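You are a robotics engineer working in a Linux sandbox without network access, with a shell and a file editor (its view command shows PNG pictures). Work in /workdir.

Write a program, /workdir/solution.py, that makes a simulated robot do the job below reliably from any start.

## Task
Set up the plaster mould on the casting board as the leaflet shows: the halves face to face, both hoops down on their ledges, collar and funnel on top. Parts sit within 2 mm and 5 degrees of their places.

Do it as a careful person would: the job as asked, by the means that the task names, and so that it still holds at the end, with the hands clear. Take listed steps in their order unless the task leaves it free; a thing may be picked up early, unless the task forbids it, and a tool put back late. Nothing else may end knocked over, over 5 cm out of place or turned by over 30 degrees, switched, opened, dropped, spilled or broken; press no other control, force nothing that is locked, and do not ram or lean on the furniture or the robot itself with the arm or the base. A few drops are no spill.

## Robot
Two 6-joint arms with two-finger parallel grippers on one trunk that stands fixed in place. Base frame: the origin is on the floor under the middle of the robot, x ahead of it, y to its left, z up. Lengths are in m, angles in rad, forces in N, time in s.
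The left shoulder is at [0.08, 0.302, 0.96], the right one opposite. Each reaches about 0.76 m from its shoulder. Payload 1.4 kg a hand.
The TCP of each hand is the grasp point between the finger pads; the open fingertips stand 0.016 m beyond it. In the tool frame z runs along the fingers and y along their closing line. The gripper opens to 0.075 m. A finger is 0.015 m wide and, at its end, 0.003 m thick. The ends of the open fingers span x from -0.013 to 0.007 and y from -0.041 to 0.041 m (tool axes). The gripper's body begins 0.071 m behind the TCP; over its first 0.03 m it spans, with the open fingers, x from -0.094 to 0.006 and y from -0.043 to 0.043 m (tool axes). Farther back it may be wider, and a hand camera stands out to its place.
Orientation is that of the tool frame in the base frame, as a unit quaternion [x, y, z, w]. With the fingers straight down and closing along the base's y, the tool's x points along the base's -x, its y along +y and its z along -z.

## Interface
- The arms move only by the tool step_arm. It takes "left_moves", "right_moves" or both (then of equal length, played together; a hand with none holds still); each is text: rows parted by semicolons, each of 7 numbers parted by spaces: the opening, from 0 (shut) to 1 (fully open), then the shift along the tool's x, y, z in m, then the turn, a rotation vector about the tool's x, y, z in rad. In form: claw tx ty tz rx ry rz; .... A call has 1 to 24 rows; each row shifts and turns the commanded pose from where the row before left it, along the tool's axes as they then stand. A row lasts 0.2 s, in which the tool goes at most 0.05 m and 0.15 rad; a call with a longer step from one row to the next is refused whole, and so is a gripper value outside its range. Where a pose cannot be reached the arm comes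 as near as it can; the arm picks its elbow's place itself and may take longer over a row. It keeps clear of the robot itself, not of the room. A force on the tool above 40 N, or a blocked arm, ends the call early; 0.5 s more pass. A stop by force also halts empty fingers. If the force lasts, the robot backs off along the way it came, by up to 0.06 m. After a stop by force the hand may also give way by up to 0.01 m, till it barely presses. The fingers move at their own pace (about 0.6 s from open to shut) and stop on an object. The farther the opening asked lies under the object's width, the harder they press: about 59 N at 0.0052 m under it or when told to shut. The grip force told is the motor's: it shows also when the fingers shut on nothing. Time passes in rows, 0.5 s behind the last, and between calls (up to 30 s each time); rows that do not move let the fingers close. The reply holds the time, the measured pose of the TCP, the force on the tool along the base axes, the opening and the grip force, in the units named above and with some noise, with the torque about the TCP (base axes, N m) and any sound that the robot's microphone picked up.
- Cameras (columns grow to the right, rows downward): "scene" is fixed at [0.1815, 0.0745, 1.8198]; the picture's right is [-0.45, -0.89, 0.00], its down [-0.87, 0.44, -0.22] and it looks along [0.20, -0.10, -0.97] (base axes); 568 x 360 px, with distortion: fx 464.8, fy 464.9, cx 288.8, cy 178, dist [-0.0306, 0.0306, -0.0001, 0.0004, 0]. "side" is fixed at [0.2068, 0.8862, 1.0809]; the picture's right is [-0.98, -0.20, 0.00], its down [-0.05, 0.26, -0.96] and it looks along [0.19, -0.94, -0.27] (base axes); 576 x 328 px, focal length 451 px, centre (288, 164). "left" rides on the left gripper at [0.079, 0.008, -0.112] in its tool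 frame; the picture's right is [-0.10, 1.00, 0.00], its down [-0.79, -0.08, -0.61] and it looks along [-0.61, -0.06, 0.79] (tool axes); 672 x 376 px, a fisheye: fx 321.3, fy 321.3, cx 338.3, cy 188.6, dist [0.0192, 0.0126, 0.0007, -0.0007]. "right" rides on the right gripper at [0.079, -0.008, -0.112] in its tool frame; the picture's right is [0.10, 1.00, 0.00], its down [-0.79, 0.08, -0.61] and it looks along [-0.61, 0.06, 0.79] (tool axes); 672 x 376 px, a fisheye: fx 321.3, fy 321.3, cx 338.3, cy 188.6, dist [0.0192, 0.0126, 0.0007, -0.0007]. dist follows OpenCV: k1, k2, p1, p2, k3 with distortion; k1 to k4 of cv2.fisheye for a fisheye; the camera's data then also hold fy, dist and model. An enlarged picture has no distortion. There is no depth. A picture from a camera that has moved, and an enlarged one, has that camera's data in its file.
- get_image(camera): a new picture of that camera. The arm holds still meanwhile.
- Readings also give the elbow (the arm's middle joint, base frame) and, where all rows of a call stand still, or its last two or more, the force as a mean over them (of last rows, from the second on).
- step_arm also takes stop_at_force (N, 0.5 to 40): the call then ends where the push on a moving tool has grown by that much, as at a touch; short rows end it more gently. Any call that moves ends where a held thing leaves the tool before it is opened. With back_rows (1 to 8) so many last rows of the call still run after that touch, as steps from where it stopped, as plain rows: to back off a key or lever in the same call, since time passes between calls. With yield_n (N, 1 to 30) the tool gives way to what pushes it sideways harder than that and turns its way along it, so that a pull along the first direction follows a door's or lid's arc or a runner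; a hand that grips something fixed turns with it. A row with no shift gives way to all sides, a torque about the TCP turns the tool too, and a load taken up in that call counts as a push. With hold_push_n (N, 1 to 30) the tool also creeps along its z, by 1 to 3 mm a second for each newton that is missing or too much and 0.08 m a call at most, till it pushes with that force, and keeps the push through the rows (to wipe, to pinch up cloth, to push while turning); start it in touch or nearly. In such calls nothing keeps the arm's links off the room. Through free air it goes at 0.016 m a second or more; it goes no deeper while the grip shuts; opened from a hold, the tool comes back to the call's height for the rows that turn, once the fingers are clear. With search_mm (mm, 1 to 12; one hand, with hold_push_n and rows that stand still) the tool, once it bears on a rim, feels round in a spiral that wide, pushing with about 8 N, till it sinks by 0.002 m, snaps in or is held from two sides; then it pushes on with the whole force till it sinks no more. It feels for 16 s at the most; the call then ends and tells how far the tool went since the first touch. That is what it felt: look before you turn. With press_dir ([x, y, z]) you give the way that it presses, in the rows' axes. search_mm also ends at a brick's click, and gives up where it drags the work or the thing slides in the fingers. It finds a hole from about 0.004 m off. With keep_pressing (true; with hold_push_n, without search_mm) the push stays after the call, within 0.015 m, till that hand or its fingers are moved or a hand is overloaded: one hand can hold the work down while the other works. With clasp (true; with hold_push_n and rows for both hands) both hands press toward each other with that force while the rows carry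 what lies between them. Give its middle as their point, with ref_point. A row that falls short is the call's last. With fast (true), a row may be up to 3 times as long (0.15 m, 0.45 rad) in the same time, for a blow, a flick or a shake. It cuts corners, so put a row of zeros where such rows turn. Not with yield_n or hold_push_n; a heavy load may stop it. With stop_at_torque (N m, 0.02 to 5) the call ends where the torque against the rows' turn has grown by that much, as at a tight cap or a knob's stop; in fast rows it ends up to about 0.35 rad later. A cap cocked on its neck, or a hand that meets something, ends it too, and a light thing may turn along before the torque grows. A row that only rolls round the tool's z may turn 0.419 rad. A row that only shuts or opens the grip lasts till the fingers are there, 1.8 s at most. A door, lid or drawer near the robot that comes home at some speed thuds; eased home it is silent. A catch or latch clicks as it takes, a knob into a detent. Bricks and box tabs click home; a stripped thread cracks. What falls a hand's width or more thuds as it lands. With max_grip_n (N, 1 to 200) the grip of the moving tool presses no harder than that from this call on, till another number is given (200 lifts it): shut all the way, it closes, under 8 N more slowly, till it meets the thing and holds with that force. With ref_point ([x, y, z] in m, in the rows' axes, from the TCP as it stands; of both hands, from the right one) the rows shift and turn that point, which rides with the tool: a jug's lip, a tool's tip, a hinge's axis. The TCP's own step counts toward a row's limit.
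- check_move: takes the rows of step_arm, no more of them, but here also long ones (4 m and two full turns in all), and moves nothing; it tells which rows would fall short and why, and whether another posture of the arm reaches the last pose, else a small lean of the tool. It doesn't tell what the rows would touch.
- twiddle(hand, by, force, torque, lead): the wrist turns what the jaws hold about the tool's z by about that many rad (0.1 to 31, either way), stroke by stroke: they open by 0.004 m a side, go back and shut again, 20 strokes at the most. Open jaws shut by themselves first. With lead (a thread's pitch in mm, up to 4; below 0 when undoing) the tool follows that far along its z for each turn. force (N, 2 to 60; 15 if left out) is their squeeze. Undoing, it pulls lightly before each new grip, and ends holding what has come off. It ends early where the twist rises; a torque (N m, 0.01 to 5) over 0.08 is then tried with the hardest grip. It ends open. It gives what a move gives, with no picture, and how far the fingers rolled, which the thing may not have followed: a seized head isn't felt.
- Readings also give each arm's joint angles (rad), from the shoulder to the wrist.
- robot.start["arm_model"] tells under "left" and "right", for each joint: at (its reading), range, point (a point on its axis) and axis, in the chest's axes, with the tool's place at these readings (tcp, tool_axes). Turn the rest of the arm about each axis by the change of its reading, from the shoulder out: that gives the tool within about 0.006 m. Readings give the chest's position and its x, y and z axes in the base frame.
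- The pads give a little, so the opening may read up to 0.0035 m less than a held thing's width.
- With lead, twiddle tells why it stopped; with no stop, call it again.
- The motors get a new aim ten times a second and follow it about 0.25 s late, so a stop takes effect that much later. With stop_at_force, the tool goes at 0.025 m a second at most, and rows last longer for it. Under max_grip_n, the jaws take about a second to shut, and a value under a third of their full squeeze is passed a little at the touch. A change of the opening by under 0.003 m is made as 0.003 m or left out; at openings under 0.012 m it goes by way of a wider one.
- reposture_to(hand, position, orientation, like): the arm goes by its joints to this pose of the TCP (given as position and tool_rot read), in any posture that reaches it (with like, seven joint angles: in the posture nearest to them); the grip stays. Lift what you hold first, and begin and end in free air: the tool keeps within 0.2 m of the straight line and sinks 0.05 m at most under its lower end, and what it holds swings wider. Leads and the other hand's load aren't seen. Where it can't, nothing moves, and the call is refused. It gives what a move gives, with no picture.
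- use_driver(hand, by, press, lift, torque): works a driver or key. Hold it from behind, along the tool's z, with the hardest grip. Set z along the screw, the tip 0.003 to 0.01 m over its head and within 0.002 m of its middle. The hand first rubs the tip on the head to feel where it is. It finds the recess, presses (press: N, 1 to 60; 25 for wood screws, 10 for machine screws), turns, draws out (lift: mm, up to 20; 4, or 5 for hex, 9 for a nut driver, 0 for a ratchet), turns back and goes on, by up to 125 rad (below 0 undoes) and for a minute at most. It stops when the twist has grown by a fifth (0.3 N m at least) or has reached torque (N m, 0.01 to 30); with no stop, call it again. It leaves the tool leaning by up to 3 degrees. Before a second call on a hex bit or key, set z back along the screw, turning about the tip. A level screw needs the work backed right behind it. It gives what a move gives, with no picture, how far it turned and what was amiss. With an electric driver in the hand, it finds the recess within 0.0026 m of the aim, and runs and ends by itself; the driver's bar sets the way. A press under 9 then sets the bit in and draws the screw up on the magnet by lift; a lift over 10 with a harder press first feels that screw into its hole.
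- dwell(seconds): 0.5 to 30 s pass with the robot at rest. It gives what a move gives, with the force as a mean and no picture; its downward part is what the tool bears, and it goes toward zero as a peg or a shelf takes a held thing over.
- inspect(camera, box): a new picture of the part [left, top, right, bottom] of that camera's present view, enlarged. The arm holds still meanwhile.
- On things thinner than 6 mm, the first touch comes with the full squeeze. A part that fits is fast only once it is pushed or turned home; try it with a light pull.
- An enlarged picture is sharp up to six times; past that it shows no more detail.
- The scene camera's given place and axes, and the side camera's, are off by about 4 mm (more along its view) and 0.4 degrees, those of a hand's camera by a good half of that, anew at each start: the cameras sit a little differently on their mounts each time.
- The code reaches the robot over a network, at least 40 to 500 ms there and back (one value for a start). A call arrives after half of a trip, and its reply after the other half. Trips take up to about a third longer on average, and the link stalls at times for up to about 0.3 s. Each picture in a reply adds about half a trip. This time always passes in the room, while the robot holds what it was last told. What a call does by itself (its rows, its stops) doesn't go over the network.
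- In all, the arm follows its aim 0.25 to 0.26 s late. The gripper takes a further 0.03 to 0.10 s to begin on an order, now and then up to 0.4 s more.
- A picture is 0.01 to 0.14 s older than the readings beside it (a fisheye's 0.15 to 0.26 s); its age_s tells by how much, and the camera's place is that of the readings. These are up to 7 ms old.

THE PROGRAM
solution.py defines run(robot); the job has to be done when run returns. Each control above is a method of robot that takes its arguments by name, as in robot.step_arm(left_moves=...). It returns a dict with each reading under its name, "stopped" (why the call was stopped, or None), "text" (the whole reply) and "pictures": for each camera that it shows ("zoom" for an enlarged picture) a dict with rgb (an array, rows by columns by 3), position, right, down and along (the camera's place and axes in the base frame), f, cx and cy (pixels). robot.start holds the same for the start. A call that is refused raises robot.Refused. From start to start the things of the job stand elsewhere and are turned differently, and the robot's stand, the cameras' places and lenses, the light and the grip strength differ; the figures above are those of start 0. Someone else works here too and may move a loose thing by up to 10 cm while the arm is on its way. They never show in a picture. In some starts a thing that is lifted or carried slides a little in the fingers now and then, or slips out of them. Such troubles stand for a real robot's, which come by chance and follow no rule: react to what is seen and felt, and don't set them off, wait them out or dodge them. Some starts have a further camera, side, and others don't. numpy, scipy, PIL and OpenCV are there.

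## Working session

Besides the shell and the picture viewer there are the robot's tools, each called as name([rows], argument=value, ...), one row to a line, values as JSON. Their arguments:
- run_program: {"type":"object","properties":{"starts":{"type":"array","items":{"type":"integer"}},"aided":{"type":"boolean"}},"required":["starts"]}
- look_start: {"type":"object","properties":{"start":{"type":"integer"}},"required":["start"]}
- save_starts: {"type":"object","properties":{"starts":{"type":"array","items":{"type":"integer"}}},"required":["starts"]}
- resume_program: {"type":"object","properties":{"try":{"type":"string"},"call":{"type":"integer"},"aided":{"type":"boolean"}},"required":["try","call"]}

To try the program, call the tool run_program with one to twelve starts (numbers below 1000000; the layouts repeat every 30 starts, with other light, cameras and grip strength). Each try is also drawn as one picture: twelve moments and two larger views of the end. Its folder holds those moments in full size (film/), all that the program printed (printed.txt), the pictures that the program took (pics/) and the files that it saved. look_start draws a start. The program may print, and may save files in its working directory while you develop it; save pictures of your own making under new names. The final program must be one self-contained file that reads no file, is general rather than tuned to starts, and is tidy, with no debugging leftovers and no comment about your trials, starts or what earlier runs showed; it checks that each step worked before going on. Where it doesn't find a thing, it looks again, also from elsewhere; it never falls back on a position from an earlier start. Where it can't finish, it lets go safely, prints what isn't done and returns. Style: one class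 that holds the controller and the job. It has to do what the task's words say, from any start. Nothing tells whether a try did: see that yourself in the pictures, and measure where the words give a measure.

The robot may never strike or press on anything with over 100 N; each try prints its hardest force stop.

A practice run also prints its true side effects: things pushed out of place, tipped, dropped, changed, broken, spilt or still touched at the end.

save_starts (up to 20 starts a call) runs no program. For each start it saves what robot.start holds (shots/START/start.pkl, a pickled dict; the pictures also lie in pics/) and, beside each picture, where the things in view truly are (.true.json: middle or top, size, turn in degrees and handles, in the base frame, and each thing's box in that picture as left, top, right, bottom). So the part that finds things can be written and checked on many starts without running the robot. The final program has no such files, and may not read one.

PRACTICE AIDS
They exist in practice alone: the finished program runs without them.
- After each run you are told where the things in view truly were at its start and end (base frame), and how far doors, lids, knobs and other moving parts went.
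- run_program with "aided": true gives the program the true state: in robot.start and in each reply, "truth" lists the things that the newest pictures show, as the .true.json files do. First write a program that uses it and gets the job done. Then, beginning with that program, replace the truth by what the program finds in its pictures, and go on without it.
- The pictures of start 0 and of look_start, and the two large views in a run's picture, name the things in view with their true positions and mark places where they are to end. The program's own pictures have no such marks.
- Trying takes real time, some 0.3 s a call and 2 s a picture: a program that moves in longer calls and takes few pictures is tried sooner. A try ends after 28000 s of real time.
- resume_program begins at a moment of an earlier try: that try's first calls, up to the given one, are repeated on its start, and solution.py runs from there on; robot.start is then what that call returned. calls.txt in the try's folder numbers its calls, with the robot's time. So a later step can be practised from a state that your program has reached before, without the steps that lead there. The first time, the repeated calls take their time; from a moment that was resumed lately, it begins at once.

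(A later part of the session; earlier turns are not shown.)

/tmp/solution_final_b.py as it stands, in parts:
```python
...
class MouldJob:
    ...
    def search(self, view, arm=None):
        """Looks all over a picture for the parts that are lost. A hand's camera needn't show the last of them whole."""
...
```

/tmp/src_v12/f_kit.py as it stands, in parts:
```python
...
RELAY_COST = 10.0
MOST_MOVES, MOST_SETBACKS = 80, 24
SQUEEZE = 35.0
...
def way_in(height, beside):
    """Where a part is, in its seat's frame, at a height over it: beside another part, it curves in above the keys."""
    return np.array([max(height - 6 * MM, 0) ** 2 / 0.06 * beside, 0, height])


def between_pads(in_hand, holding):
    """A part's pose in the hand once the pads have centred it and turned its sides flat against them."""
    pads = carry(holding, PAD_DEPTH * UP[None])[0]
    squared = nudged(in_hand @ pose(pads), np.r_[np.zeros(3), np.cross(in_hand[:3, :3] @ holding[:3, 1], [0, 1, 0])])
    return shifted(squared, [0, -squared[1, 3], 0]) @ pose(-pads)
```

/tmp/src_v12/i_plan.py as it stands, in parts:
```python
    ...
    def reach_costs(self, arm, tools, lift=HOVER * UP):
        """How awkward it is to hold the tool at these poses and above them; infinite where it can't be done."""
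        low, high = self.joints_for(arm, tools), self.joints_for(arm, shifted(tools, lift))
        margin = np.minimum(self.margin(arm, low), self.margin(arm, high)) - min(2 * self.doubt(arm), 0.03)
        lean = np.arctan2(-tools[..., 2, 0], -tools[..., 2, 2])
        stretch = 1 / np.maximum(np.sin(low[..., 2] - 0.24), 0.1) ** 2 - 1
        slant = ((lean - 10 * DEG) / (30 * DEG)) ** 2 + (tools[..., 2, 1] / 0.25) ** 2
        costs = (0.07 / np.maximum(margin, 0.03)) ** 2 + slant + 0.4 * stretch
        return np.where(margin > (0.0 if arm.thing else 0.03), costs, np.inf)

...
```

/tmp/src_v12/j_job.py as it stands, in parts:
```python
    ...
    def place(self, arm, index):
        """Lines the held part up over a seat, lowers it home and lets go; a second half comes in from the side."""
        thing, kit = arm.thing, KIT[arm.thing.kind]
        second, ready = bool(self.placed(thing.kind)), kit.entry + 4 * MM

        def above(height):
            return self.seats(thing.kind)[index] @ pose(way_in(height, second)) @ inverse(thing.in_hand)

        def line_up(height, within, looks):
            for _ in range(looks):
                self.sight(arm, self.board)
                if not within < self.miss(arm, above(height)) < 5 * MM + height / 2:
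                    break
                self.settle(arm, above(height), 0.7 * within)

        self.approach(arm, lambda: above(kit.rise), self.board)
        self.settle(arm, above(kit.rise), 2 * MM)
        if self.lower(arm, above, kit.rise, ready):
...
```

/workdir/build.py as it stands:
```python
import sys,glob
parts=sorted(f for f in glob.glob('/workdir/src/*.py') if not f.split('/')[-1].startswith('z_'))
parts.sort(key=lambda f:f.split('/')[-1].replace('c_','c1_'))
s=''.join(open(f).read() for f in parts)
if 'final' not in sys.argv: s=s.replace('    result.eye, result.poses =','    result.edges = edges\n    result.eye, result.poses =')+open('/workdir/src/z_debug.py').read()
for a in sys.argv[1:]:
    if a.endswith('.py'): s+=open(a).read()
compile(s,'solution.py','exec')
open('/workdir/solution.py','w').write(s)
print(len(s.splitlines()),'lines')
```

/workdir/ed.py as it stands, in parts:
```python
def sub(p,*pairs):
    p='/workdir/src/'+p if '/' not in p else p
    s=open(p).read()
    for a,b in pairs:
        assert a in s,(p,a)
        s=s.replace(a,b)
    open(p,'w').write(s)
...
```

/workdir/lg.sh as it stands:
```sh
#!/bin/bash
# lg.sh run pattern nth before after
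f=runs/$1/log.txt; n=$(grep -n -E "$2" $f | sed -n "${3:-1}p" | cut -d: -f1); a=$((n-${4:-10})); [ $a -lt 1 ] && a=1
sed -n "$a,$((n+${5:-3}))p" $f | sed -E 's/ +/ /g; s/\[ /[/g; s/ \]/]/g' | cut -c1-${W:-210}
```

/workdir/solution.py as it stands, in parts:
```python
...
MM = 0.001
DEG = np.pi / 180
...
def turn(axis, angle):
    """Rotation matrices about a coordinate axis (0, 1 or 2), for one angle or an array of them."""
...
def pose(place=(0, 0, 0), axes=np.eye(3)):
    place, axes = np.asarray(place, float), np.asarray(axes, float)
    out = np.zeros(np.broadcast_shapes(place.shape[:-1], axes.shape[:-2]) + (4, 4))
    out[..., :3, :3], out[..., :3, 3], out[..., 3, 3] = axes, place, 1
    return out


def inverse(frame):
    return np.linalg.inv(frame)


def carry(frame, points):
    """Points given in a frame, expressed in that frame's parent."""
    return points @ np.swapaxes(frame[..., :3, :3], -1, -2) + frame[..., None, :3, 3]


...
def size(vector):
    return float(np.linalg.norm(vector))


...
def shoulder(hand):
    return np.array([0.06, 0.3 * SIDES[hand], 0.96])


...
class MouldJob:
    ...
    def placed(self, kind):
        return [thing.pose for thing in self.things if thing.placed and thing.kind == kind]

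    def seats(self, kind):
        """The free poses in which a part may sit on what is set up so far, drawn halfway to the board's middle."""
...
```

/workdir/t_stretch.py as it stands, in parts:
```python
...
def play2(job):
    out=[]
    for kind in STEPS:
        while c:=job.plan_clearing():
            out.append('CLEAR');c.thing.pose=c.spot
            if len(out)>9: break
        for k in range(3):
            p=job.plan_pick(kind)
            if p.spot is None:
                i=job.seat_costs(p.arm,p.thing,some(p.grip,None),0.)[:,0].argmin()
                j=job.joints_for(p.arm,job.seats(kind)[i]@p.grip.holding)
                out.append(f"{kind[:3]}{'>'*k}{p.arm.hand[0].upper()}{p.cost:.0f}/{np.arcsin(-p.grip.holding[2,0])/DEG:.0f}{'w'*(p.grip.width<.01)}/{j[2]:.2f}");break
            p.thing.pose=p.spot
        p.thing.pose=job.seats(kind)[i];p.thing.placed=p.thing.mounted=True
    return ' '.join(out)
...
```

```bash
cd /workdir; sed -i "s/'w'\*(p.grip.width<.01)/'w'*int(p.grip.width<.01)/" t_stretch.py; for w in 0.4 1.2; do OMP_NUM_THREADS=1 python3 t_stretch.py $w 18 22 13 28 4 15 24 3 > /tmp/st_$w.txt 2>&1 & done; wait; cat /tmp/st_*.txt
```

```text
0.4 18 fooL4/36/0.88 halL6/42/0.83 halL3/36/0.83 blu>L4/42/0.97 redL4/42/0.93 colL9/42/0.91 funL2/36/1.03
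0.4 22 foo>L7/48/0.86 halL10/42/0.94 hal>L9/60/1.09 bluL4/42/0.96 redL5/48/1.03 col>L5/48/0.97 funL4/48/0.94
0.4 13 fooL2/-6/0.87 halL14/30/1.39 hal>L10/54/0.89 bluL5/42/0.93 red>L5/48/0.89 colL7/48/0.80 funL2/30/1.18
0.4 28 fooR2/24/1.03 halR4/30/0.90 hal>R2/24/0.90 bluL4/42/0.94 redL5/48/0.94 colR3/36/0.93 funR1/24/1.03
0.4 4 fooR2/30/1.09 halR4/36/1.00 halR2/30/1.08 bluL3/36/1.04 redL3/36/0.96 colR3/36/1.02 funL2/36/1.03
0.4 15 fooL3/-12/0.74 halR2/18/1.21 halR1/12/1.35 bluR3/30/1.75 redL5/48/0.88 colR1/18/1.28 funR1/18/1.17
0.4 24 fooR2/18/1.41 halR2/18/1.07 halR1/18/1.35 bluR1/18/1.28 redL3/30/0.89 colR1/18/1.12 funR1/24/1.23
0.4 3 fooR2/24/1.54 halR2/24/1.28 hal>R1/12/1.19 bluL3/36/0.94 redL4/42/0.95 colR1/18/1.15 funR1/24/1.26
1.2 18 fooL5/36/0.93 halL9/48/1.00 halL4/42/0.99 blu>L5/42/1.01 redL5/42/0.93 colL10/42/0.91 funL3/36/1.03
1.2 22 foo>L8/48/0.86 halL12/42/0.98 hal>L11/60/1.09 bluL6/48/1.09 redL7/48/1.11 col>L6/48/1.05 funL5/48/0.94
1.2 13 fooL4/-6/0.88 halL16/36/1.55 hal>L11/54/0.89 bluL7/42/0.93 red>L7/48/0.89 colL9/48/0.80 funL2/30/1.18
1.2 28 fooR3/30/1.11 halR6/36/1.00 hal>R3/30/0.98 bluL5/48/1.06 redL6/48/0.99 colR5/36/0.93 funR2/30/1.26
1.2 4 fooR3/30/1.09 halR6/42/1.23 halR3/30/1.12 bluL4/36/1.04 redL4/42/1.13 colR4/36/1.02 funL3/36/1.03
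1.2 15 fooL5/-18/0.85 halR2/24/1.41 halR1/18/1.50 bluR5/30/1.75 redL6/48/0.88 colR1/18/1.28 funR1/24/1.37
1.2 24 fooR3/18/1.41 halR2/24/1.29 halR1/18/1.35 bluR2/24/1.46 redL4/36/1.03 colR2/24/1.32 funR2/24/1.23
1.2 3 fooR2/30/1.70 halR3/24/1.32 hal>R2/12/1.19 bluL4/42/1.03 redL5/42/0.99 colR2/24/1.35 funR2/24/1.26
```

```bash
cd /workdir; cat runs/05[2-9]*/printed.txt runs/06*/printed.txt | grep -E "^Trouble" | cut -c1-70 | sort | uniq -c | sort -rn; ls -d runs/05[2-9]* runs/06* | wc -l; grep -h -B3 "didn't go home" runs/0[45]*/log.txt | grep -E "seat check|TROUBLE" | sed -E 's/ +/ /g' | cut -c1-120 | paste - - | tail -30
```

```text
     27 Trouble: the blue caught on its way down.
     15 Trouble: the half caught on its way down.
     12 Trouble: the half isn't where it was.
      8 Trouble: the red caught on its way down.
      7 Trouble: the foot isn't where it was.
      7 Trouble: the foot caught on its way down.
      6 Trouble: the collar doesn't show on the mould.
      6 Trouble: the collar can't be found.
      6 Trouble: the blue didn't go home.
      4 Trouble: the funnel caught on its way down.
      3 Trouble: the left arm stopped short: stopped in row 9 (left hand): the
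      3 Trouble: the left arm stopped short: stopped in row 7 (left hand): the
      3 Trouble: the left arm stopped short: stopped in row 5 (left hand): the
      2 Trouble: the red isn't where it was.
      2 Trouble: the left arm stopped short: stopped in row 8 (left hand): the
      2 Trouble: the half couldn't be lined up.
      2 Trouble: the foot couldn't be lined up.
      1 Trouble: the right arm stopped short: stopped in row 8 (right hand): t
      1 Trouble: the right arm stopped short: stopped in row 6 (right hand): t
      1 Trouble: the left arm stopped short: stopped in row 6 (left hand): the
      1 Trouble: the left arm stopped short: None.
      1 Trouble: the left arm can't reach that far.
      1 Trouble: the half lies otherwise than it seemed.
      1 Trouble: the half didn't go home.
      1 Trouble: the fingers didn't get down round the blue.
      1 Trouble: the collar isn't where it was.
      1 Trouble: the collar caught on its way down.
      1 Trouble: no arm can bring the collar to its seat.
77
[ 697.8] seat check 78/0.87 [-0.58 -0.55 5.93 -0.04 0.16 -0.02]	[ 697.8] TROUBLE the collar didn't go home 
[ 311.7] seat check 152/0.93 [ 0.15 0.18 1.93 -0.28 0.29 -0.02]	[ 311.7] TROUBLE the blue didn't go home 
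[ 306.4] seat check 160/0.93 [-1.07 -0.4 0.3 0.09 0.38 -0.94]	[ 306.4] TROUBLE the half didn't go home 
[ 387.6] seat check 177/0.97 [ 0.24 0.41 2.22 -0. 1.06 0.04]	[ 387.6] TROUBLE the blue didn't go home 
[ 392.3] seat check 230/0.95 [-1.08 -0.03 2.15 -0.13 -0.69 -0.03]	[ 392.3] TROUBLE the blue didn't go home 
```

```bash
cd /workdir; sed -n 140,328p src/h_sight.py
```

```text
        view = self.picture(arm.hand, HAND_VIEW)
        if arm.mount is None:
            arm.mount = inverse(forward(arm.hand, arm.read)) @ view.pose
        if arm.thing:
            self.measure_load(view, arm)
        elif self.covariance.diagonal()[arm.slot][MOUNT].max() > (0.5 * MM) ** 2:
            result = self.match(view, arm, [])
            if result.supports[0] > 0.55:
                self.absorb(result)
        self.measure_standing(view, arm)
        view.pose = self.eye(arm)
        return view

    def absent(self, subject):
        """A part that should have shown in the last look but didn't. The stack moves as a whole or loses its top."""
        stack = self.stack()
        shows = any(thing.support >= SEEN for thing in stack)
        if not (shows if subject is self.board else subject.support >= SEEN):
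            return subject
        firm = [thing for thing in stack if thing.kind != stack[-1].kind] if shows else stack[1:]
        suspects = (thing for thing in self.standing() if thing.count >= 60 and thing.support < 0.25)
        return next((thing for thing in suspects if thing.alarms < 2 and not among(thing, firm)), None)

    def alternatives(self, thing):
        """Other poses for a loose part, and their spread: a half may face another way, a fallen part be propped up."""
        if thing.kind == "half" and tilt(thing.pose) < 10 * DEG:
            yield thing.pose @ pose(axes=turn(2, np.array([90, 180, 270]) * DEG)), on_table(3 * MM, 4 * DEG)
        if thing.kind in self.fallen:
            yield propped(thing.shape, thing.pose), in_air(3 * MM, 4 * DEG)

    def sight(self, arm, subject):
        """Looks, and makes sure that a part, and whatever else is in view, is where it is thought to be."""
        view = self.look(arm)
        if arm.thing and arm.thing.support < SEEN and arm.thing.count >= 15:
            arm.thing.relayed = True
            raise RuntimeError(f"the {arm.thing.kind} doesn't show in the fingers as it should")
        for guesses, spread in self.alternatives(subject) if subject.support < 0.75 and not subject.mounted else ():
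            if self.reconsider(view, arm, subject, guesses, spread):
                self.measure(view, arm, [subject])
                raise RuntimeError(f"the {subject.kind} lies otherwise than it seemed")
        if gone := self.absent(subject):
            gone.alarms += 1
            self.lose(gone)
            self.search(view, arm)
            raise RuntimeError(f"the {gone.kind} isn't where it was")

    # ------------------------------------------------------------ finding things

    def located(self):
        return [thing for thing in self.things if thing.pose is not None and thing is not self.holder]

    def groups_of(self, thing):
        """For each way in which a lost part may rest, the bodies that go with it, in its frame on the table."""
        riders = [Record(shape=rider.shape, pose=rider.on_board, thing=rider)
                  for rider in self.stack()[1:] if thing is self.board]
        rests = KIT[thing.kind].rests[:None if thing.kind in self.fallen else 1]
        return [[Record(shape=thing.shape, pose=rest, thing=thing)] + riders for rest in rests]

    def leeway(self, thing):
        """How far off the level a part may lie: one that has fallen may have landed partly on something else."""
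        return np.array([0, 0, 3 * MM, 4 * DEG, 4 * DEG, 0]) * (thing.kind in self.fallen)

    def fit_group(self, view, group, frame, others):
        """Fits bodies that keep their places within one frame, which lies roughly as given on the table."""
        bodies = [Record(shape=body.shape, pose=frame @ body.pose) for body in group]
        spread = on_table(6 * MM, 8 * DEG) + self.leeway(group[0].thing)
        motion = np.concatenate([np.zeros((6, 6))] + [lever(b.pose[:3, 3] - frame[:3, 3]) * spread for b in bodies])
        noise = np.r_[0, 0, 0.006 * (view.pose[2, 3] - TABLE), np.zeros(3), np.tile(PICTURE_NOISE, len(group))]
        free, prior = list(range(len(bodies))), motion @ motion.T + np.diag(noise ** 2)
        results = [fit(view, bodies + others, free, prior, (12, 7, 4, 3), coarse) for coarse in (0, 28)]
        result = max(results, key=lambda r: r.supports[0])
        fitted = Record(**{**vars(view), "pose": result.eye})
        middle = carry(result.poses[0], group[0].shape.middle[None])[0]
        seen_at = on_level(view, [project(fitted, middle)[0]], middle[2])[0]
        found = shifted(result.poses[0], seen_at - middle) @ inverse(group[0].pose)
        return Record(frame=found if tilt(found) > 5 * DEG else levelled(found, TABLE), group=group,
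                      count=result.counts[0], support=result.supports[0],
                      quality=result.supports[0] + 0.4 * result.creases[0],
                      whole=within(view, project(fitted, carry(result.poses[0], group[0].shape.corners))[0]).all())

    def adopt(self, group, frame, doubt):
        for body in group:
            self.put(body.thing, frame @ body.pose, on_table(0.4 * MM, 0.3 * DEG))
        thing = group[0].thing
        thing.rest = group[0].pose
        self.loosen([body.thing for body in group], on_table(doubt, 1.5 * DEG) + self.leeway(thing))
        self.note_holder(thing)

    def note_holder(self, thing):
        """The holder looks like the table; it shows where it is by the funnel that stands in it."""
        if thing.kind == "funnel" and not thing.mounted and tilt(thing.pose) < 20 * DEG:
            self.holder.pose = levelled(thing.pose, TABLE)

    def search(self, view, arm=None):
        """Looks all over a picture for the parts that are lost. A hand's camera needn't show the last of them whole."""
        labels, doubt = paint_labels(view), 3 * MM + (self.doubt(arm) if arm else 0)
        in_the_way = [Record(shape=hand_shape(arm.width, False), pose=self.tool(arm))] if arm else []
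        for paints, needed in SEARCH_ORDER:
            while sought := {thing.kind: thing for thing in self.lost() if KIT[thing.kind].paint == paints[0]}:
                known = self.scenery()[1:] + self.located() + in_the_way
                hidden = silhouette(view, known, 2) | ~silhouette(view, [self.table])
                mask = np.isin(labels, [PAINTS.index(paint) for paint in paints]) & ~hidden
                evidence, guesses = np.where(hidden, 0.4, mask).astype(np.float32), []
                groups = [group for thing in sought.values() for group in self.groups_of(thing)]
                for patch in blobs(cv2.morphologyEx(mask.astype(np.uint8), cv2.MORPH_CLOSE, np.ones((5, 5))), 400)[:3]:
                    for group in groups:
                        yaws = yaws_of(group[0].thing.kind, group[0].pose, 7.5 * DEG)
                        found = likely_poses(view, evidence, patch, group, group[0].shape.solids[0].paint, yaws)
                        guesses += [(score, frame, group) for score, frame in peaks(found)]
                guesses.sort(key=lambda guess: -guess[0])
                fits = [self.fit_group(view, group, frame, known + [self.table])
                        for score, frame, group in guesses[:max(10, 3 * len(groups))] if score > 0.4]
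                good = [found for found in fits if found.support > needed and found.count > 30]
                best = max(good, key=lambda found: found.quality, default=None)
                if not best or len(in_the_way) > 6:
                    break
                if best.whole or arm and len(self.lost()) == 1:
                    self.adopt(best.group, best.frame, doubt)
                else:
                    in_the_way += [Record(shape=body.shape, pose=best.frame @ body.pose) for body in best.group]

    def search_scene(self):
        """Finds everything anew through the scene camera: an overview, then close-ups."""
        whole = self.robot.start["pictures"]["scene"]
        extent = np.array(whole["rgb"].shape[1::-1])
        overview = self.picture("scene", [0, 0, *extent])
        labels = paint_labels(overview)
        self.table = find_table(overview, labels) or self.table
        self.easel = find_easel(overview, labels) or self.easel
        if self.table is None:
            raise RuntimeError("the table isn't in view")

        def patches(known, margin):
            found = strange_patches(overview, labels, self.table, self.scenery()[1:] + known, margin)
            found = [(np.linalg.norm(on_level(overview, p)[:, :2] - WORK_MIDDLE, axis=1).min(), p) for p in found]
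            return [patch for distance, patch in sorted(found, key=lambda pair: pair[0]) if distance < 0.55]

        for thing in self.located():
            if not thing.arm and not thing.mounted:
                self.lose(thing)
        for patch in patches([], 4):
            if self.lost() and (~silhouette(overview, self.located(), 4)[patch[:, 1], patch[:, 0]]).sum() >= 45:
                corners = (np.array([patch.min(0), patch.max(0)]) - overview.centre) * whole["f"] / overview.f
                middle = corners.mean(0) + [whole["cx"], whole["cy"]]
                half = np.maximum(np.ptp(corners, axis=0) / 2 + 14, 31)
                self.search(self.picture("scene", np.clip([middle - half, middle + half], 0, extent).ravel()))
        self.clutter = [slab("unknown", on_level(overview, patch), 0, CLUTTER_HEIGHT)
                        for patch in patches(self.standing(), 10)]

    def survey(self):
        """Finds the parts with the arms out of the way; what the scene camera misses, the hands' cameras seek."""
        for arm in self.arms:
            self.park(arm)
        self.search_scene()
        self.surveys += 1
        for arm in self.arms:
            for lookout in LOOKOUTS[(self.surveys - 1) % len(LOOKOUTS)]:
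                if self.lost() and not arm.thing:
                    self.travel(arm, lookout)
                    self.search(self.look(arm), arm)
            self.park(arm)
        self.fallen |= {thing.kind for thing in self.lost() if thing is not self.board}

    def look_round(self, place):
        """Takes each free hand in turn, the nearer first, to where its camera has a place in full view."""
        lean, yaw = np.mgrid[0:41:10, 0:360:20].reshape(2, -1) * DEG
        axes = turn(2, yaw) @ turn(1, -lean) @ DOWNWARD
        tools = pose(place - VIEWING * axes[:, :, 2], axes)
        bodies = self.surroundings() + [TRUNK, TABLE_LEVEL]
        room = clearance(carry(tools, hand_points(FULL_OPENING)), HAND.radii, bodies)
        for arm in sorted(self.arms, key=lambda arm: size(self.tool(arm)[:3, 3] - place)):
            costs = np.where(room > 20 * MM + 2 * self.doubt(arm), self.reach_costs(arm, tools, 0 * UP), np.inf)
            if not arm.thing and np.isfinite(costs.min()):
                self.park(self.other(arm))
                self.travel(arm, self.joints_for(arm, tools[costs.argmin()]))
                yield arm

    def shows_on_mould(self, arm, thing, seat, released):
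        """Seeks a part at its seat or where it was let go, then caught askew above its seat."""
        self.put(thing, seat, in_air(MM, DEG))
        view = self.look(arm)
        caught = np.concatenate([shifted(seat, share * KIT[thing.kind].entry * UP) @ ASKEW for share in (0.5, 1.2)])
        for guesses, spread, needed in (([seat, released], in_air(1.2 * MM, 1.2 * DEG), SEEN),
                                        (caught, in_air(4 * MM, 5 * DEG), 0.7)):
            self.put(thing, self.likeliest(view, arm, thing, guesses, spread)[0], spread)
            self.measure(view, arm, [thing])
            if thing.count < 40 or thing.support >= needed and thing.pose[2, 3] > seat[2, 3] - 4 * MM:
                return thing.count >= 40
        return False
```

```bash
cd /workdir; for w in 0.4 1.0; do OMP_NUM_THREADS=1 timeout 560 python3 t_stretch.py $w $(seq 0 29) > /tmp/st_$w.txt 2>&1 & done; wait; python3 - <<'EOF'
import re,numpy as np
for w in ('0.4','1.0'):
    t=open(f'/tmp/st_{w}.txt').read(); L=t.strip().split('\n')
    items=re.findall(r'(\w{3})(>*)[LR](\d+)/(-?\d+)w?/([\d.]+)',t)
    j=np.array([float(i[4]) for i in items]);h=np.array([i[0] in('blu','red') for i in items]);lean=np.array([int(i[3]) for i in items])
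    print(w,len(L),'relays',t.count('>'),'clear',t.count('CLEAR'),'j3<.9',(j<.9).sum(),'j3<1',(j<1).sum(),'hoops<1',(j[h]<1).sum(),'hoops<.9',(j[h]<.9).sum(),'lean>=48',(lean>=48).sum(),'mean lean',lean.mean().round(1),'wall',t.count('w/'))
EOF
tail -2 /tmp/st_1.0.txt
```

```text
0.4 30 relays 29 clear 1 j3<.9 16 j3<1 46 hoops<1 15 hoops<.9 3 lean>=48 14 mean lean 23.2 wall 0
1.0 30 relays 29 clear 1 j3<.9 8 j3<1 32 hoops<1 10 hoops<.9 2 lean>=48 19 mean lean 25.7 wall 0
1.0 28 fooR3/30/1.11 halR6/30/0.90 hal>R3/24/0.91 bluL5/48/1.06 redL6/48/0.99 colR5/36/0.93 funR2/30/1.26
1.0 29 fooL1/12/1.59 halR2/18/1.44 halL11/54/1.28 bluL1/6/1.53 redL4/30/1.45 colR2/18/1.21 funR1/24/1.31
```

```bash
cd /workdir; cat > /tmp/e1.py <<'EOF'
from ed import sub
sub('i_plan.py',("+ slant + 0.4 * stretch","+ slant + stretch"))
sub('f_kit.py',("MOST_MOVES, MOST_SETBACKS = 80, 24","MOST_MOVES, MOST_SETBACKS = 110, 36"))
EOF
PYTHONPATH=. python3 /tmp/e1.py; python3 build.py; grep -n "slant + \|MOST_MOVES," solution.py
```

```text
2139 lines
894:MOST_MOVES, MOST_SETBACKS = 110, 36
1587:        costs = (0.07 / np.maximum(margin, 0.03)) ** 2 + slant + stretch
```

run_program(starts=[228])

```text
start 228: the program ran to its end; ended at 803 s after 533 calls; force stops 0; side effects: none; picture: runs/063_start228/film.png
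truly, at the start (base frame, m): casting board middle [0.606, 0.14, 0.763], turned -70.0 degrees; plaster mould foot middle [0.517, 0.457, 0.763], turned -73.0 degrees; plaster mould half middle [0.468, 0.094, 0.793], turned -179.0 degrees; plaster mould half middle [0.566, -0.004, 0.793], turned -19.0 degrees; blue mould hoop middle [0.583, 0.331, 0.757], turned -93.0 degrees; red mould hoop middle [0.425, 0.239, 0.757], turned 99.0 degrees; plaster mould collar middle [0.476, -0.127, 0.76], turned 131.0 degrees; yellow funnel middle [0.418, 0.001, 0.781], turned -64.0 degrees; funnel holder middle [0.418, 0.001, 0.76], turned -64.0 degrees
truly, at the end (base frame, m): casting board middle [0.606, 0.14, 0.763], turned -70.0 degrees; plaster mould foot middle [0.605, 0.141, 0.783], turned 110.0 degrees; plaster mould half middle [0.597, 0.163, 0.833], turned 110.0 degrees; plaster mould half middle [0.613, 0.118, 0.833], turned -70.0 degrees; blue mould hoop middle [0.605, 0.14, 0.815], turned 110.0 degrees; red mould hoop middle [0.605, 0.14, 0.849], turned 110.0 degrees; plaster mould collar middle [0.605, 0.14, 0.88], turned -70.0 degrees; yellow funnel middle [0.605, 0.141, 0.9], turned -3.0 degrees
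Trouble: the half caught on its way down.
Trouble: the half caught on its way down.
Trouble: the red caught on its way down.
Trouble: the red caught on its way down.
The mould is set up.
```

```bash
cd /workdir; grep -E "PLAN|PLACE|TROUBLE|lower [0-9]+->2 |SEATED" runs/063_start228/log.txt | sed -E 's/ +/ /g' | cut -c1-180; W=220 ./lg.sh 063_start228 "half caught" 1 9 0;  W=220 ./lg.sh 063_start228 "half caught" 2 9 0
```

```text
[ 7.5] PLAN foot left cost 4.6 lean 36 width 58 grip [-14.7 0. 20.47] spot None 0.1s
[ 29.5] PLAN foot left cost 14.4 lean 42 width 58 grip [14.65 0. 19.95] spot None 0.1s
[ 53.6] PLACE foot 1
[ 86.9] lower 10->2 (-0.8 0.6 0.7) (-1.1 0.4 -3.2) [ 0.2 0.38 -0.04] j3 0.67
[ 103.9] SEATED foot
[ 103.9] PLAN half left cost 13.1 lean 48 width 46 grip [12.95 -0. 71.35] spot None 0.3s
[ 131.0] PLACE half 1
[ 163.8] lower 10->2 (-1.8 -0.6 -0.4) (-4.7 -0.9 -5.1) [ 0.04 1.02 -0.1 ] j3 0.93
[ 165.1] TROUBLE the half caught on its way down 
[ 169.8] PLACE half 1
[ 197.1] lower 10->2 (-1.1 0.5 -2.7) (-0.0 0.3 -0.9) [0.02 0.06 0.02] j3 0.95
[ 204.3] SEATED half
[ 204.3] PLAN half left cost 23.5 lean 42 width 46 grip [-13.35 0. 71.95] spot (array([0.53, 0. ]), -30) 0.4s
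[ 253.4] PLAN half left cost 9.9 lean 54 width 46 grip [ 0.53 0. 70.7 ] spot None 0.0s
[ 278.0] PLACE half 0
[ 305.8] lower 10->2 (-2.3 0.4 -4.1) (-2.7 0.7 -4.4) [0.2 0.71 0.06] j3 0.86
[ 316.8] TROUBLE the half caught on its way down 
[ 320.9] PLACE half 0
[ 354.0] lower 10->2 (1.1 -0.2 2.4) (0.7 -0.3 -1.3) [-0.1 0.07 -0.06] j3 0.88
[ 365.7] SEATED half
[ 365.7] PLAN blue left cost 23.6 lean 24 width 3 grip [-47.08 15.25 21.81] spot (array([0.55, 0.33]), 45) 0.5s
[ 415.2] PLAN blue left cost 6.9 lean 48 width 59 grip [-34.95 0. 20.35] spot None 0.1s
[ 440.8] PLACE blue 0
[ 473.4] lower 38->2 (1.0 0.4 -2.2) (1.6 -0.6 1.8) (0.9 -0.1 -1.6) (0.5 -0.2 -0.3) (1.2 0.1 1.1) (0.8 -1.1 0.9) [-0.31 -0.18 -0.15] j3 1.05
[ 484.9] SEATED blue
[ 484.9] PLAN red left cost 6.4 lean 48 width 53 grip [15.95 -0. 20.35] spot None 0.1s
[ 509.9] PLACE red 1
[ 531.5] lower 32->2 (-0.9 0.3 -3.0) (-2.2 0.6 -8.3) [ 0.19 0.64 -0.18] j3 0.81
[ 531.5] TROUBLE the red caught on its way down 
[ 535.6] PLACE red 1
[ 554.6] lower 32->2 (-2.0 0.3 -1.8) (-2.2 0.5 -7.5) [ 0.26 0.72 -0.11] j3 0.81
[ 554.6] TROUBLE the red caught on its way down 
[ 558.7] PLACE red 1
[ 579.7] lower 32->2 (0.5 0.5 -1.8) (0.9 -0.3 -1.9) (0.6 -0.2 -3.2) (0.6 0.0 -3.5) (0.7 0.1 -3.7) [0.08 0.47 0.01] j3 0.91
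[ 591.3] SEATED red
[ 591.3] PLAN collar right cost 21.8 lean 12 width 46 grip [ 1.66 -0. 21.83] spot (array([ 0.43, -0.1 ]), 165) 1.0s
[ 612.0] PLAN collar right cost 22.5 lean 12 width 46 grip [-1.66 0. 21.83] spot (array([ 0.48, -0.08]), 15) 1.0s
[ 668.8] PLAN collar left cost 7.8 lean 48 width 46 grip [25.95 -0. 19.35] spot None 0.1s
[ 706.0] PLACE collar 1
[ 727.0] lower 10->2 (1.5 0.3 3.5) (0.8 0.4 2.0) [0.06 0.03 0.2 ] j3 0.83
[ 742.7] SEATED collar
[ 742.7] PLAN funnel left cost 3.4 lean 42 width 52 grip [-1.39 5.17 47.95] spot None 0.2s
[ 768.4] PLACE funnel 21
[ 787.3] lower 18->2 (-0.6 -0.7 0.5) (0.1 0.1 2.2) (0.2 -0.5 -0.2) [-0.08 -0.04 -0.02] j3 1.14
[ 794.1] SEATED funnel
[141.7] settle 5.4 -> 1.9 in 2 [1.56 0.82 1.51 -0.35 0.07 0.21]
[148.8] lower 40->10 (1.1 2.0 -1.4) (0.6 0.2 2.7) (-2.8 -0.2 -1.0) (-0.2 -0.3 0.5) (-2.1 0.3 -3.7) [0.02 0.61 0.03] j3 0.91
[150.1] look#26 1.3s tool [0.6 -0.05 0.17 0.02 -0.13 -0.01] doubt 0.7 board:175/0.86 foot:57/0.45 half:137/0.95 half*:255/0.87 collar:91/0.97 slid [-0.03 0.01 0.01 -0.07 -0.04 -0.04]
[154.7] settle 3.3 -> 1.2 in 3 [1.07 -0.07 -0.9 -0.08 -0.27 0.01]
[155.9] look#27 1.3s tool [-0.33 -0.58 -0.26 -0.01 0.13 -0.02] doubt 0.6 board:190/0.93 foot:52/0.60 half:117/0.96 half*:257/0.87 collar:91/0.97 funnel:17/0.64 slid [-0.08 0.02 0.04 -0.06 -0.04 -0.02]
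[158.9] settle 1.7 -> 0.7 in 2 [0.3 0.09 -1. -0.27 0.2 0.48]
[160.2] look#28 1.4s tool [0.14 -0.3 -0.05 0.02 0.02 -0.02] doubt 0.5 board:191/0.94 foot:49/0.49 half:117/0.97 half*:259/0.88 collar:91/0.97 funnel:18/0.84 slid [-0.02 0.01 0.02 -0.05 -0.01 -0.02]
[163.8] lower 10->2 (-1.8 -0.6 -0.4) (-4.7 -0.9 -5.1) [0.04 1.02 -0.1] j3 0.93
[165.1] look#29 1.3s tool [0.24 -0.05 0.12 0.03 -0.01 0.02] doubt 0.5 board:216/0.96 foot:48/0.58 half:134/0.96 half*:240/0.84 collar:90/0.97 slid [0.07 0. -0.07 -0.03 0.03 -0.03]
[165.1] TROUBLE the half caught on its way down 
[295.4] lower 40->10 (0.5 -1.3 -1.9) (1.7 -0.4 0.9) (0.1 -0.3 -2.2) (-1.8 -0.6 -4.0) (-1.3 1.0 -2.0) [0.12 0.34 -0.08] j3 0.84
[296.7] look#48 1.2s tool [0.8 -0.07 1.3 -0.06 -0.21 -0.] doubt 0.7 half*:31/0.91 half:168/0.89 collar:94/0.95 slid [0.05 -0.01 0.01 -0.02 0.02 -0.01]
[301.0] settle 2.7 -> 0.6 in 3 [0.4 -0.34 -0.65 -0.24 -0.07 -0.07]
[302.3] look#49 1.3s tool [0.05 0.19 0.17 0.03 -0.03 0.] doubt 0.7 board:15/0.83 half*:30/0.91 half:162/0.89 collar:101/0.95 slid [0.03 0. -0.02 -0.01 0.04 0.]
[305.8] lower 10->2 (-2.3 0.4 -4.1) (-2.7 0.7 -4.4) [0.2 0.71 0.06] j3 0.86
[307.1] look#50 1.3s tool [0.22 0.08 0.3 -0.05 -0.04 0.01] doubt 0.7 board:23/0.88 half*:18/0.85 half:150/0.87 collar:95/0.95 slid [0.04 0. 0.01 -0.01 0.03 -0.01]
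[311.4] settle 3.7 -> 3.7 in 3 [-2.8 1.53 -4.17 0.43 0.77 0.13]
[312.7] look#51 1.3s tool [0.28 0.13 0.41 -0.01 -0.07 0.02] doubt 0.7 board:24/0.89 half*:17/0.84 half:164/0.90 collar:92/0.93 slid [0.01 0. -0.01 -0.01 0.02 -0.01]
[316.8] settle 4.1 -> 4.6 in 3 [-3.87 1.54 -4.49 0.43 0.87 0.1]
[316.8] TROUBLE the half caught on its way down 
```

```bash
cd /workdir; cat > /tmp/lowstat3.py <<'EOF'
import glob,re,numpy as np
for f in sorted(glob.glob('runs/0[456]*/log.txt')):
    L=open(f).read().split('\n'); low=None; lean=None
    for l in L:
        m=re.search(r'PLAN \w+ (\w+) cost \S+ lean (-?\d+)',l)
        if m: lean=m.group(1)[0]+m.group(2)
        if re.search(r'lower \d+->2 ',l): low=re.sub(r' +',' ',l.split('->2')[1])
        m=re.search(r'TROUBLE the (half|foot|collar|funnel) caught',l)
        if m: print(f.split('/')[1][4:],m.group(1),lean,low)
EOF
python3 /tmp/lowstat3.py | tail -50
```

```text
start124 foot r30  (-1.0 -0.7 0.2) (-1.0 -0.6 -3.3) [-0.03 0.12 0.1 ] j3 1.07
start127 half r24  (-1.2 -0.4 -1.5) (0.3 -0.9 -0.6) [-0.06 -0.03 -0.08] j3 1.02
start1607 funnel l18  (-1.4 1.2 -2.5) (-1.5 1.1 -6.3) [ 0.28 0.55 -0. ] j3 1.58
start147 half r24  (-2.2 -1.9 -3.7) (-1.8 -2.3 -4.4) [-0.3 0.39 -0.08] j3 1.35
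start155 foot r30  (-2.7 -1.2 -6.7) [-0.35 0.8 0.09] j3 0.98
start160 half r18  (-3.4 -2.4 -2.0) (-4.6 -3.3 -5.3) [-0.65 0.93 0.13] j3 1.11
start164 half r24  (-1.7 -1.5 -2.4) (-3.6 -2.2 -4.5) [-0.19 0.89 0.02] j3 1.07
start168 half l54  (-3.4 0.8 -4.7) (-3.8 0.8 -5.1) [0.14 0.83 0.03] j3 0.95
start168 half l54  (-2.3 1.8 -0.4) (-3.5 2.5 -4.1) [ 0.46 0.65 -0.04] j3 0.95
start172 half l60  (-2.9 1.9 -5.0) (-3.4 1.5 -4.6) [ 0.36 0.48 -0.17] j3 1.00
start173 collar r12  (-2.5 -0.8 -1.3) (-2.0 -1.8 -3.5) [-0.21 0.38 0.09] j3 1.11
start176 half l24  (-0.8 0.3 -1.7) (-3.5 1.4 -4.5) [ 0.38 0.75 -0.17] j3 0.99
start178 half r18  (1.0 0.7 0.6) (-0.2 0.3 -4.1) [ 0.04 -0.02 -0.04] j3 0.96
start185 foot r30  (0.0 0.3 -0.7) (-0.4 0.1 -3.0) [0. 0.04 0.02] j3 1.16
start186 half l24  (-3.8 2.4 -4.7) (-3.6 2.1 -4.5) [0.27 0.86 0.02] j3 1.04
start186 funnel l24  (-1.1 0.5 -2.6) (-2.7 1.8 -6.5) [0.4 0.62 0.06] j3 1.13
start190 foot l6  (-5.6 2.3 -4.3) (-4.6 2.3 -3.3) [ 0.55 0.88 -0.02] j3 0.95
start191 funnel r18  (-1.7 -1.6 -3.7) (-2.5 -2.0 -6.3) [-0.4 0.66 -0.07] j3 1.13
start228 half l48  (-1.8 -0.6 -0.4) (-4.7 -0.9 -5.1) [ 0.04 1.02 -0.1 ] j3 0.93
start228 half l54  (-2.3 0.4 -4.1) (-2.7 0.7 -4.4) [0.2 0.71 0.06] j3 0.86
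```

```bash
cd /workdir; cp -r src /tmp/src_v13; cat > /tmp/e2.py <<'EOF'
from ed import sub
sub('f_kit.py',('''def between_pads(''','''def short_of(seat, hand, beside):
    """A slight shift toward a shoulder, in a seat's frame, but not into a part that stands beside the seat.

    A touch from below bends the soft arm outward: a part that comes down too near slides home, one too far out jams.
    """
    toward = carry(inverse(seat), shoulder(hand)[None])[0] * [1, 1, 0]
    return 0.8 * MM * np.maximum(toward / size(toward), [0 if beside else -1, -1, 0])


def between_pads('''))
sub('j_job.py',('''        second, ready = bool(self.placed(thing.kind)), kit.entry + 4 * MM

        def above(height):
            return self.seats(thing.kind)[index] @ pose(way_in(height, second)) @ inverse(thing.in_hand)
''','''        second, ready = bool(self.placed(thing.kind)), kit.entry + 4 * MM

        def above(height):
            seat = self.seats(thing.kind)[index]
            place = way_in(height, second) + min(height / kit.entry, 1) * short_of(seat, arm.hand, second)
            return seat @ pose(place) @ inverse(thing.in_hand)
'''))
EOF
PYTHONPATH=. python3 /tmp/e2.py; python3 build.py; python3 -c "
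from solution import *
for yaw in (0,90,180):
    s=pose([.6,.14,.8],turn(2,yaw*DEG)); print([ (s[:3,:3]@short_of(s,'left',b)/MM).round(2) for b in (False,True)])"
```

```text
2150 lines
[array([-0.77,  0.23,  0.  ]), array([0.  , 0.23, 0.  ])]
[array([-0.77,  0.23,  0.  ]), array([-0.77,  0.23,  0.  ])]
[array([-0.77,  0.23,  0.  ]), array([-0.77,  0.23,  0.  ])]
```

run_program(starts=[228])

```text
start 228: the program ran to its end; ended at 687 s after 451 calls; force stops 0; side effects: none; picture: runs/064_start228/film.png
truly, at the start (base frame, m): casting board middle [0.606, 0.14, 0.763], turned -70.0 degrees; plaster mould foot middle [0.517, 0.457, 0.763], turned -73.0 degrees; plaster mould half middle [0.468, 0.094, 0.793], turned -179.0 degrees; plaster mould half middle [0.566, -0.004, 0.793], turned -19.0 degrees; blue mould hoop middle [0.583, 0.331, 0.757], turned -93.0 degrees; red mould hoop middle [0.425, 0.239, 0.757], turned 99.0 degrees; plaster mould collar middle [0.476, -0.127, 0.76], turned 131.0 degrees; yellow funnel middle [0.418, 0.001, 0.781], turned -64.0 degrees; funnel holder middle [0.418, 0.001, 0.76], turned -64.0 degrees
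truly, at the end (base frame, m): casting board middle [0.606, 0.14, 0.763], turned -70.0 degrees; plaster mould foot middle [0.605, 0.14, 0.783], turned 110.0 degrees; plaster mould half middle [0.597, 0.163, 0.833], turned 110.0 degrees; plaster mould half middle [0.613, 0.118, 0.833], turned -70.0 degrees; blue mould hoop middle [0.605, 0.14, 0.815], turned -70.0 degrees; red mould hoop middle [0.605, 0.141, 0.849], turned 110.0 degrees; plaster mould collar middle [0.605, 0.14, 0.88], turned 110.0 degrees; yellow funnel middle [0.605, 0.14, 0.9], turned -75.0 degrees
Trouble: the half caught on its way down.
The mould is set up.
```

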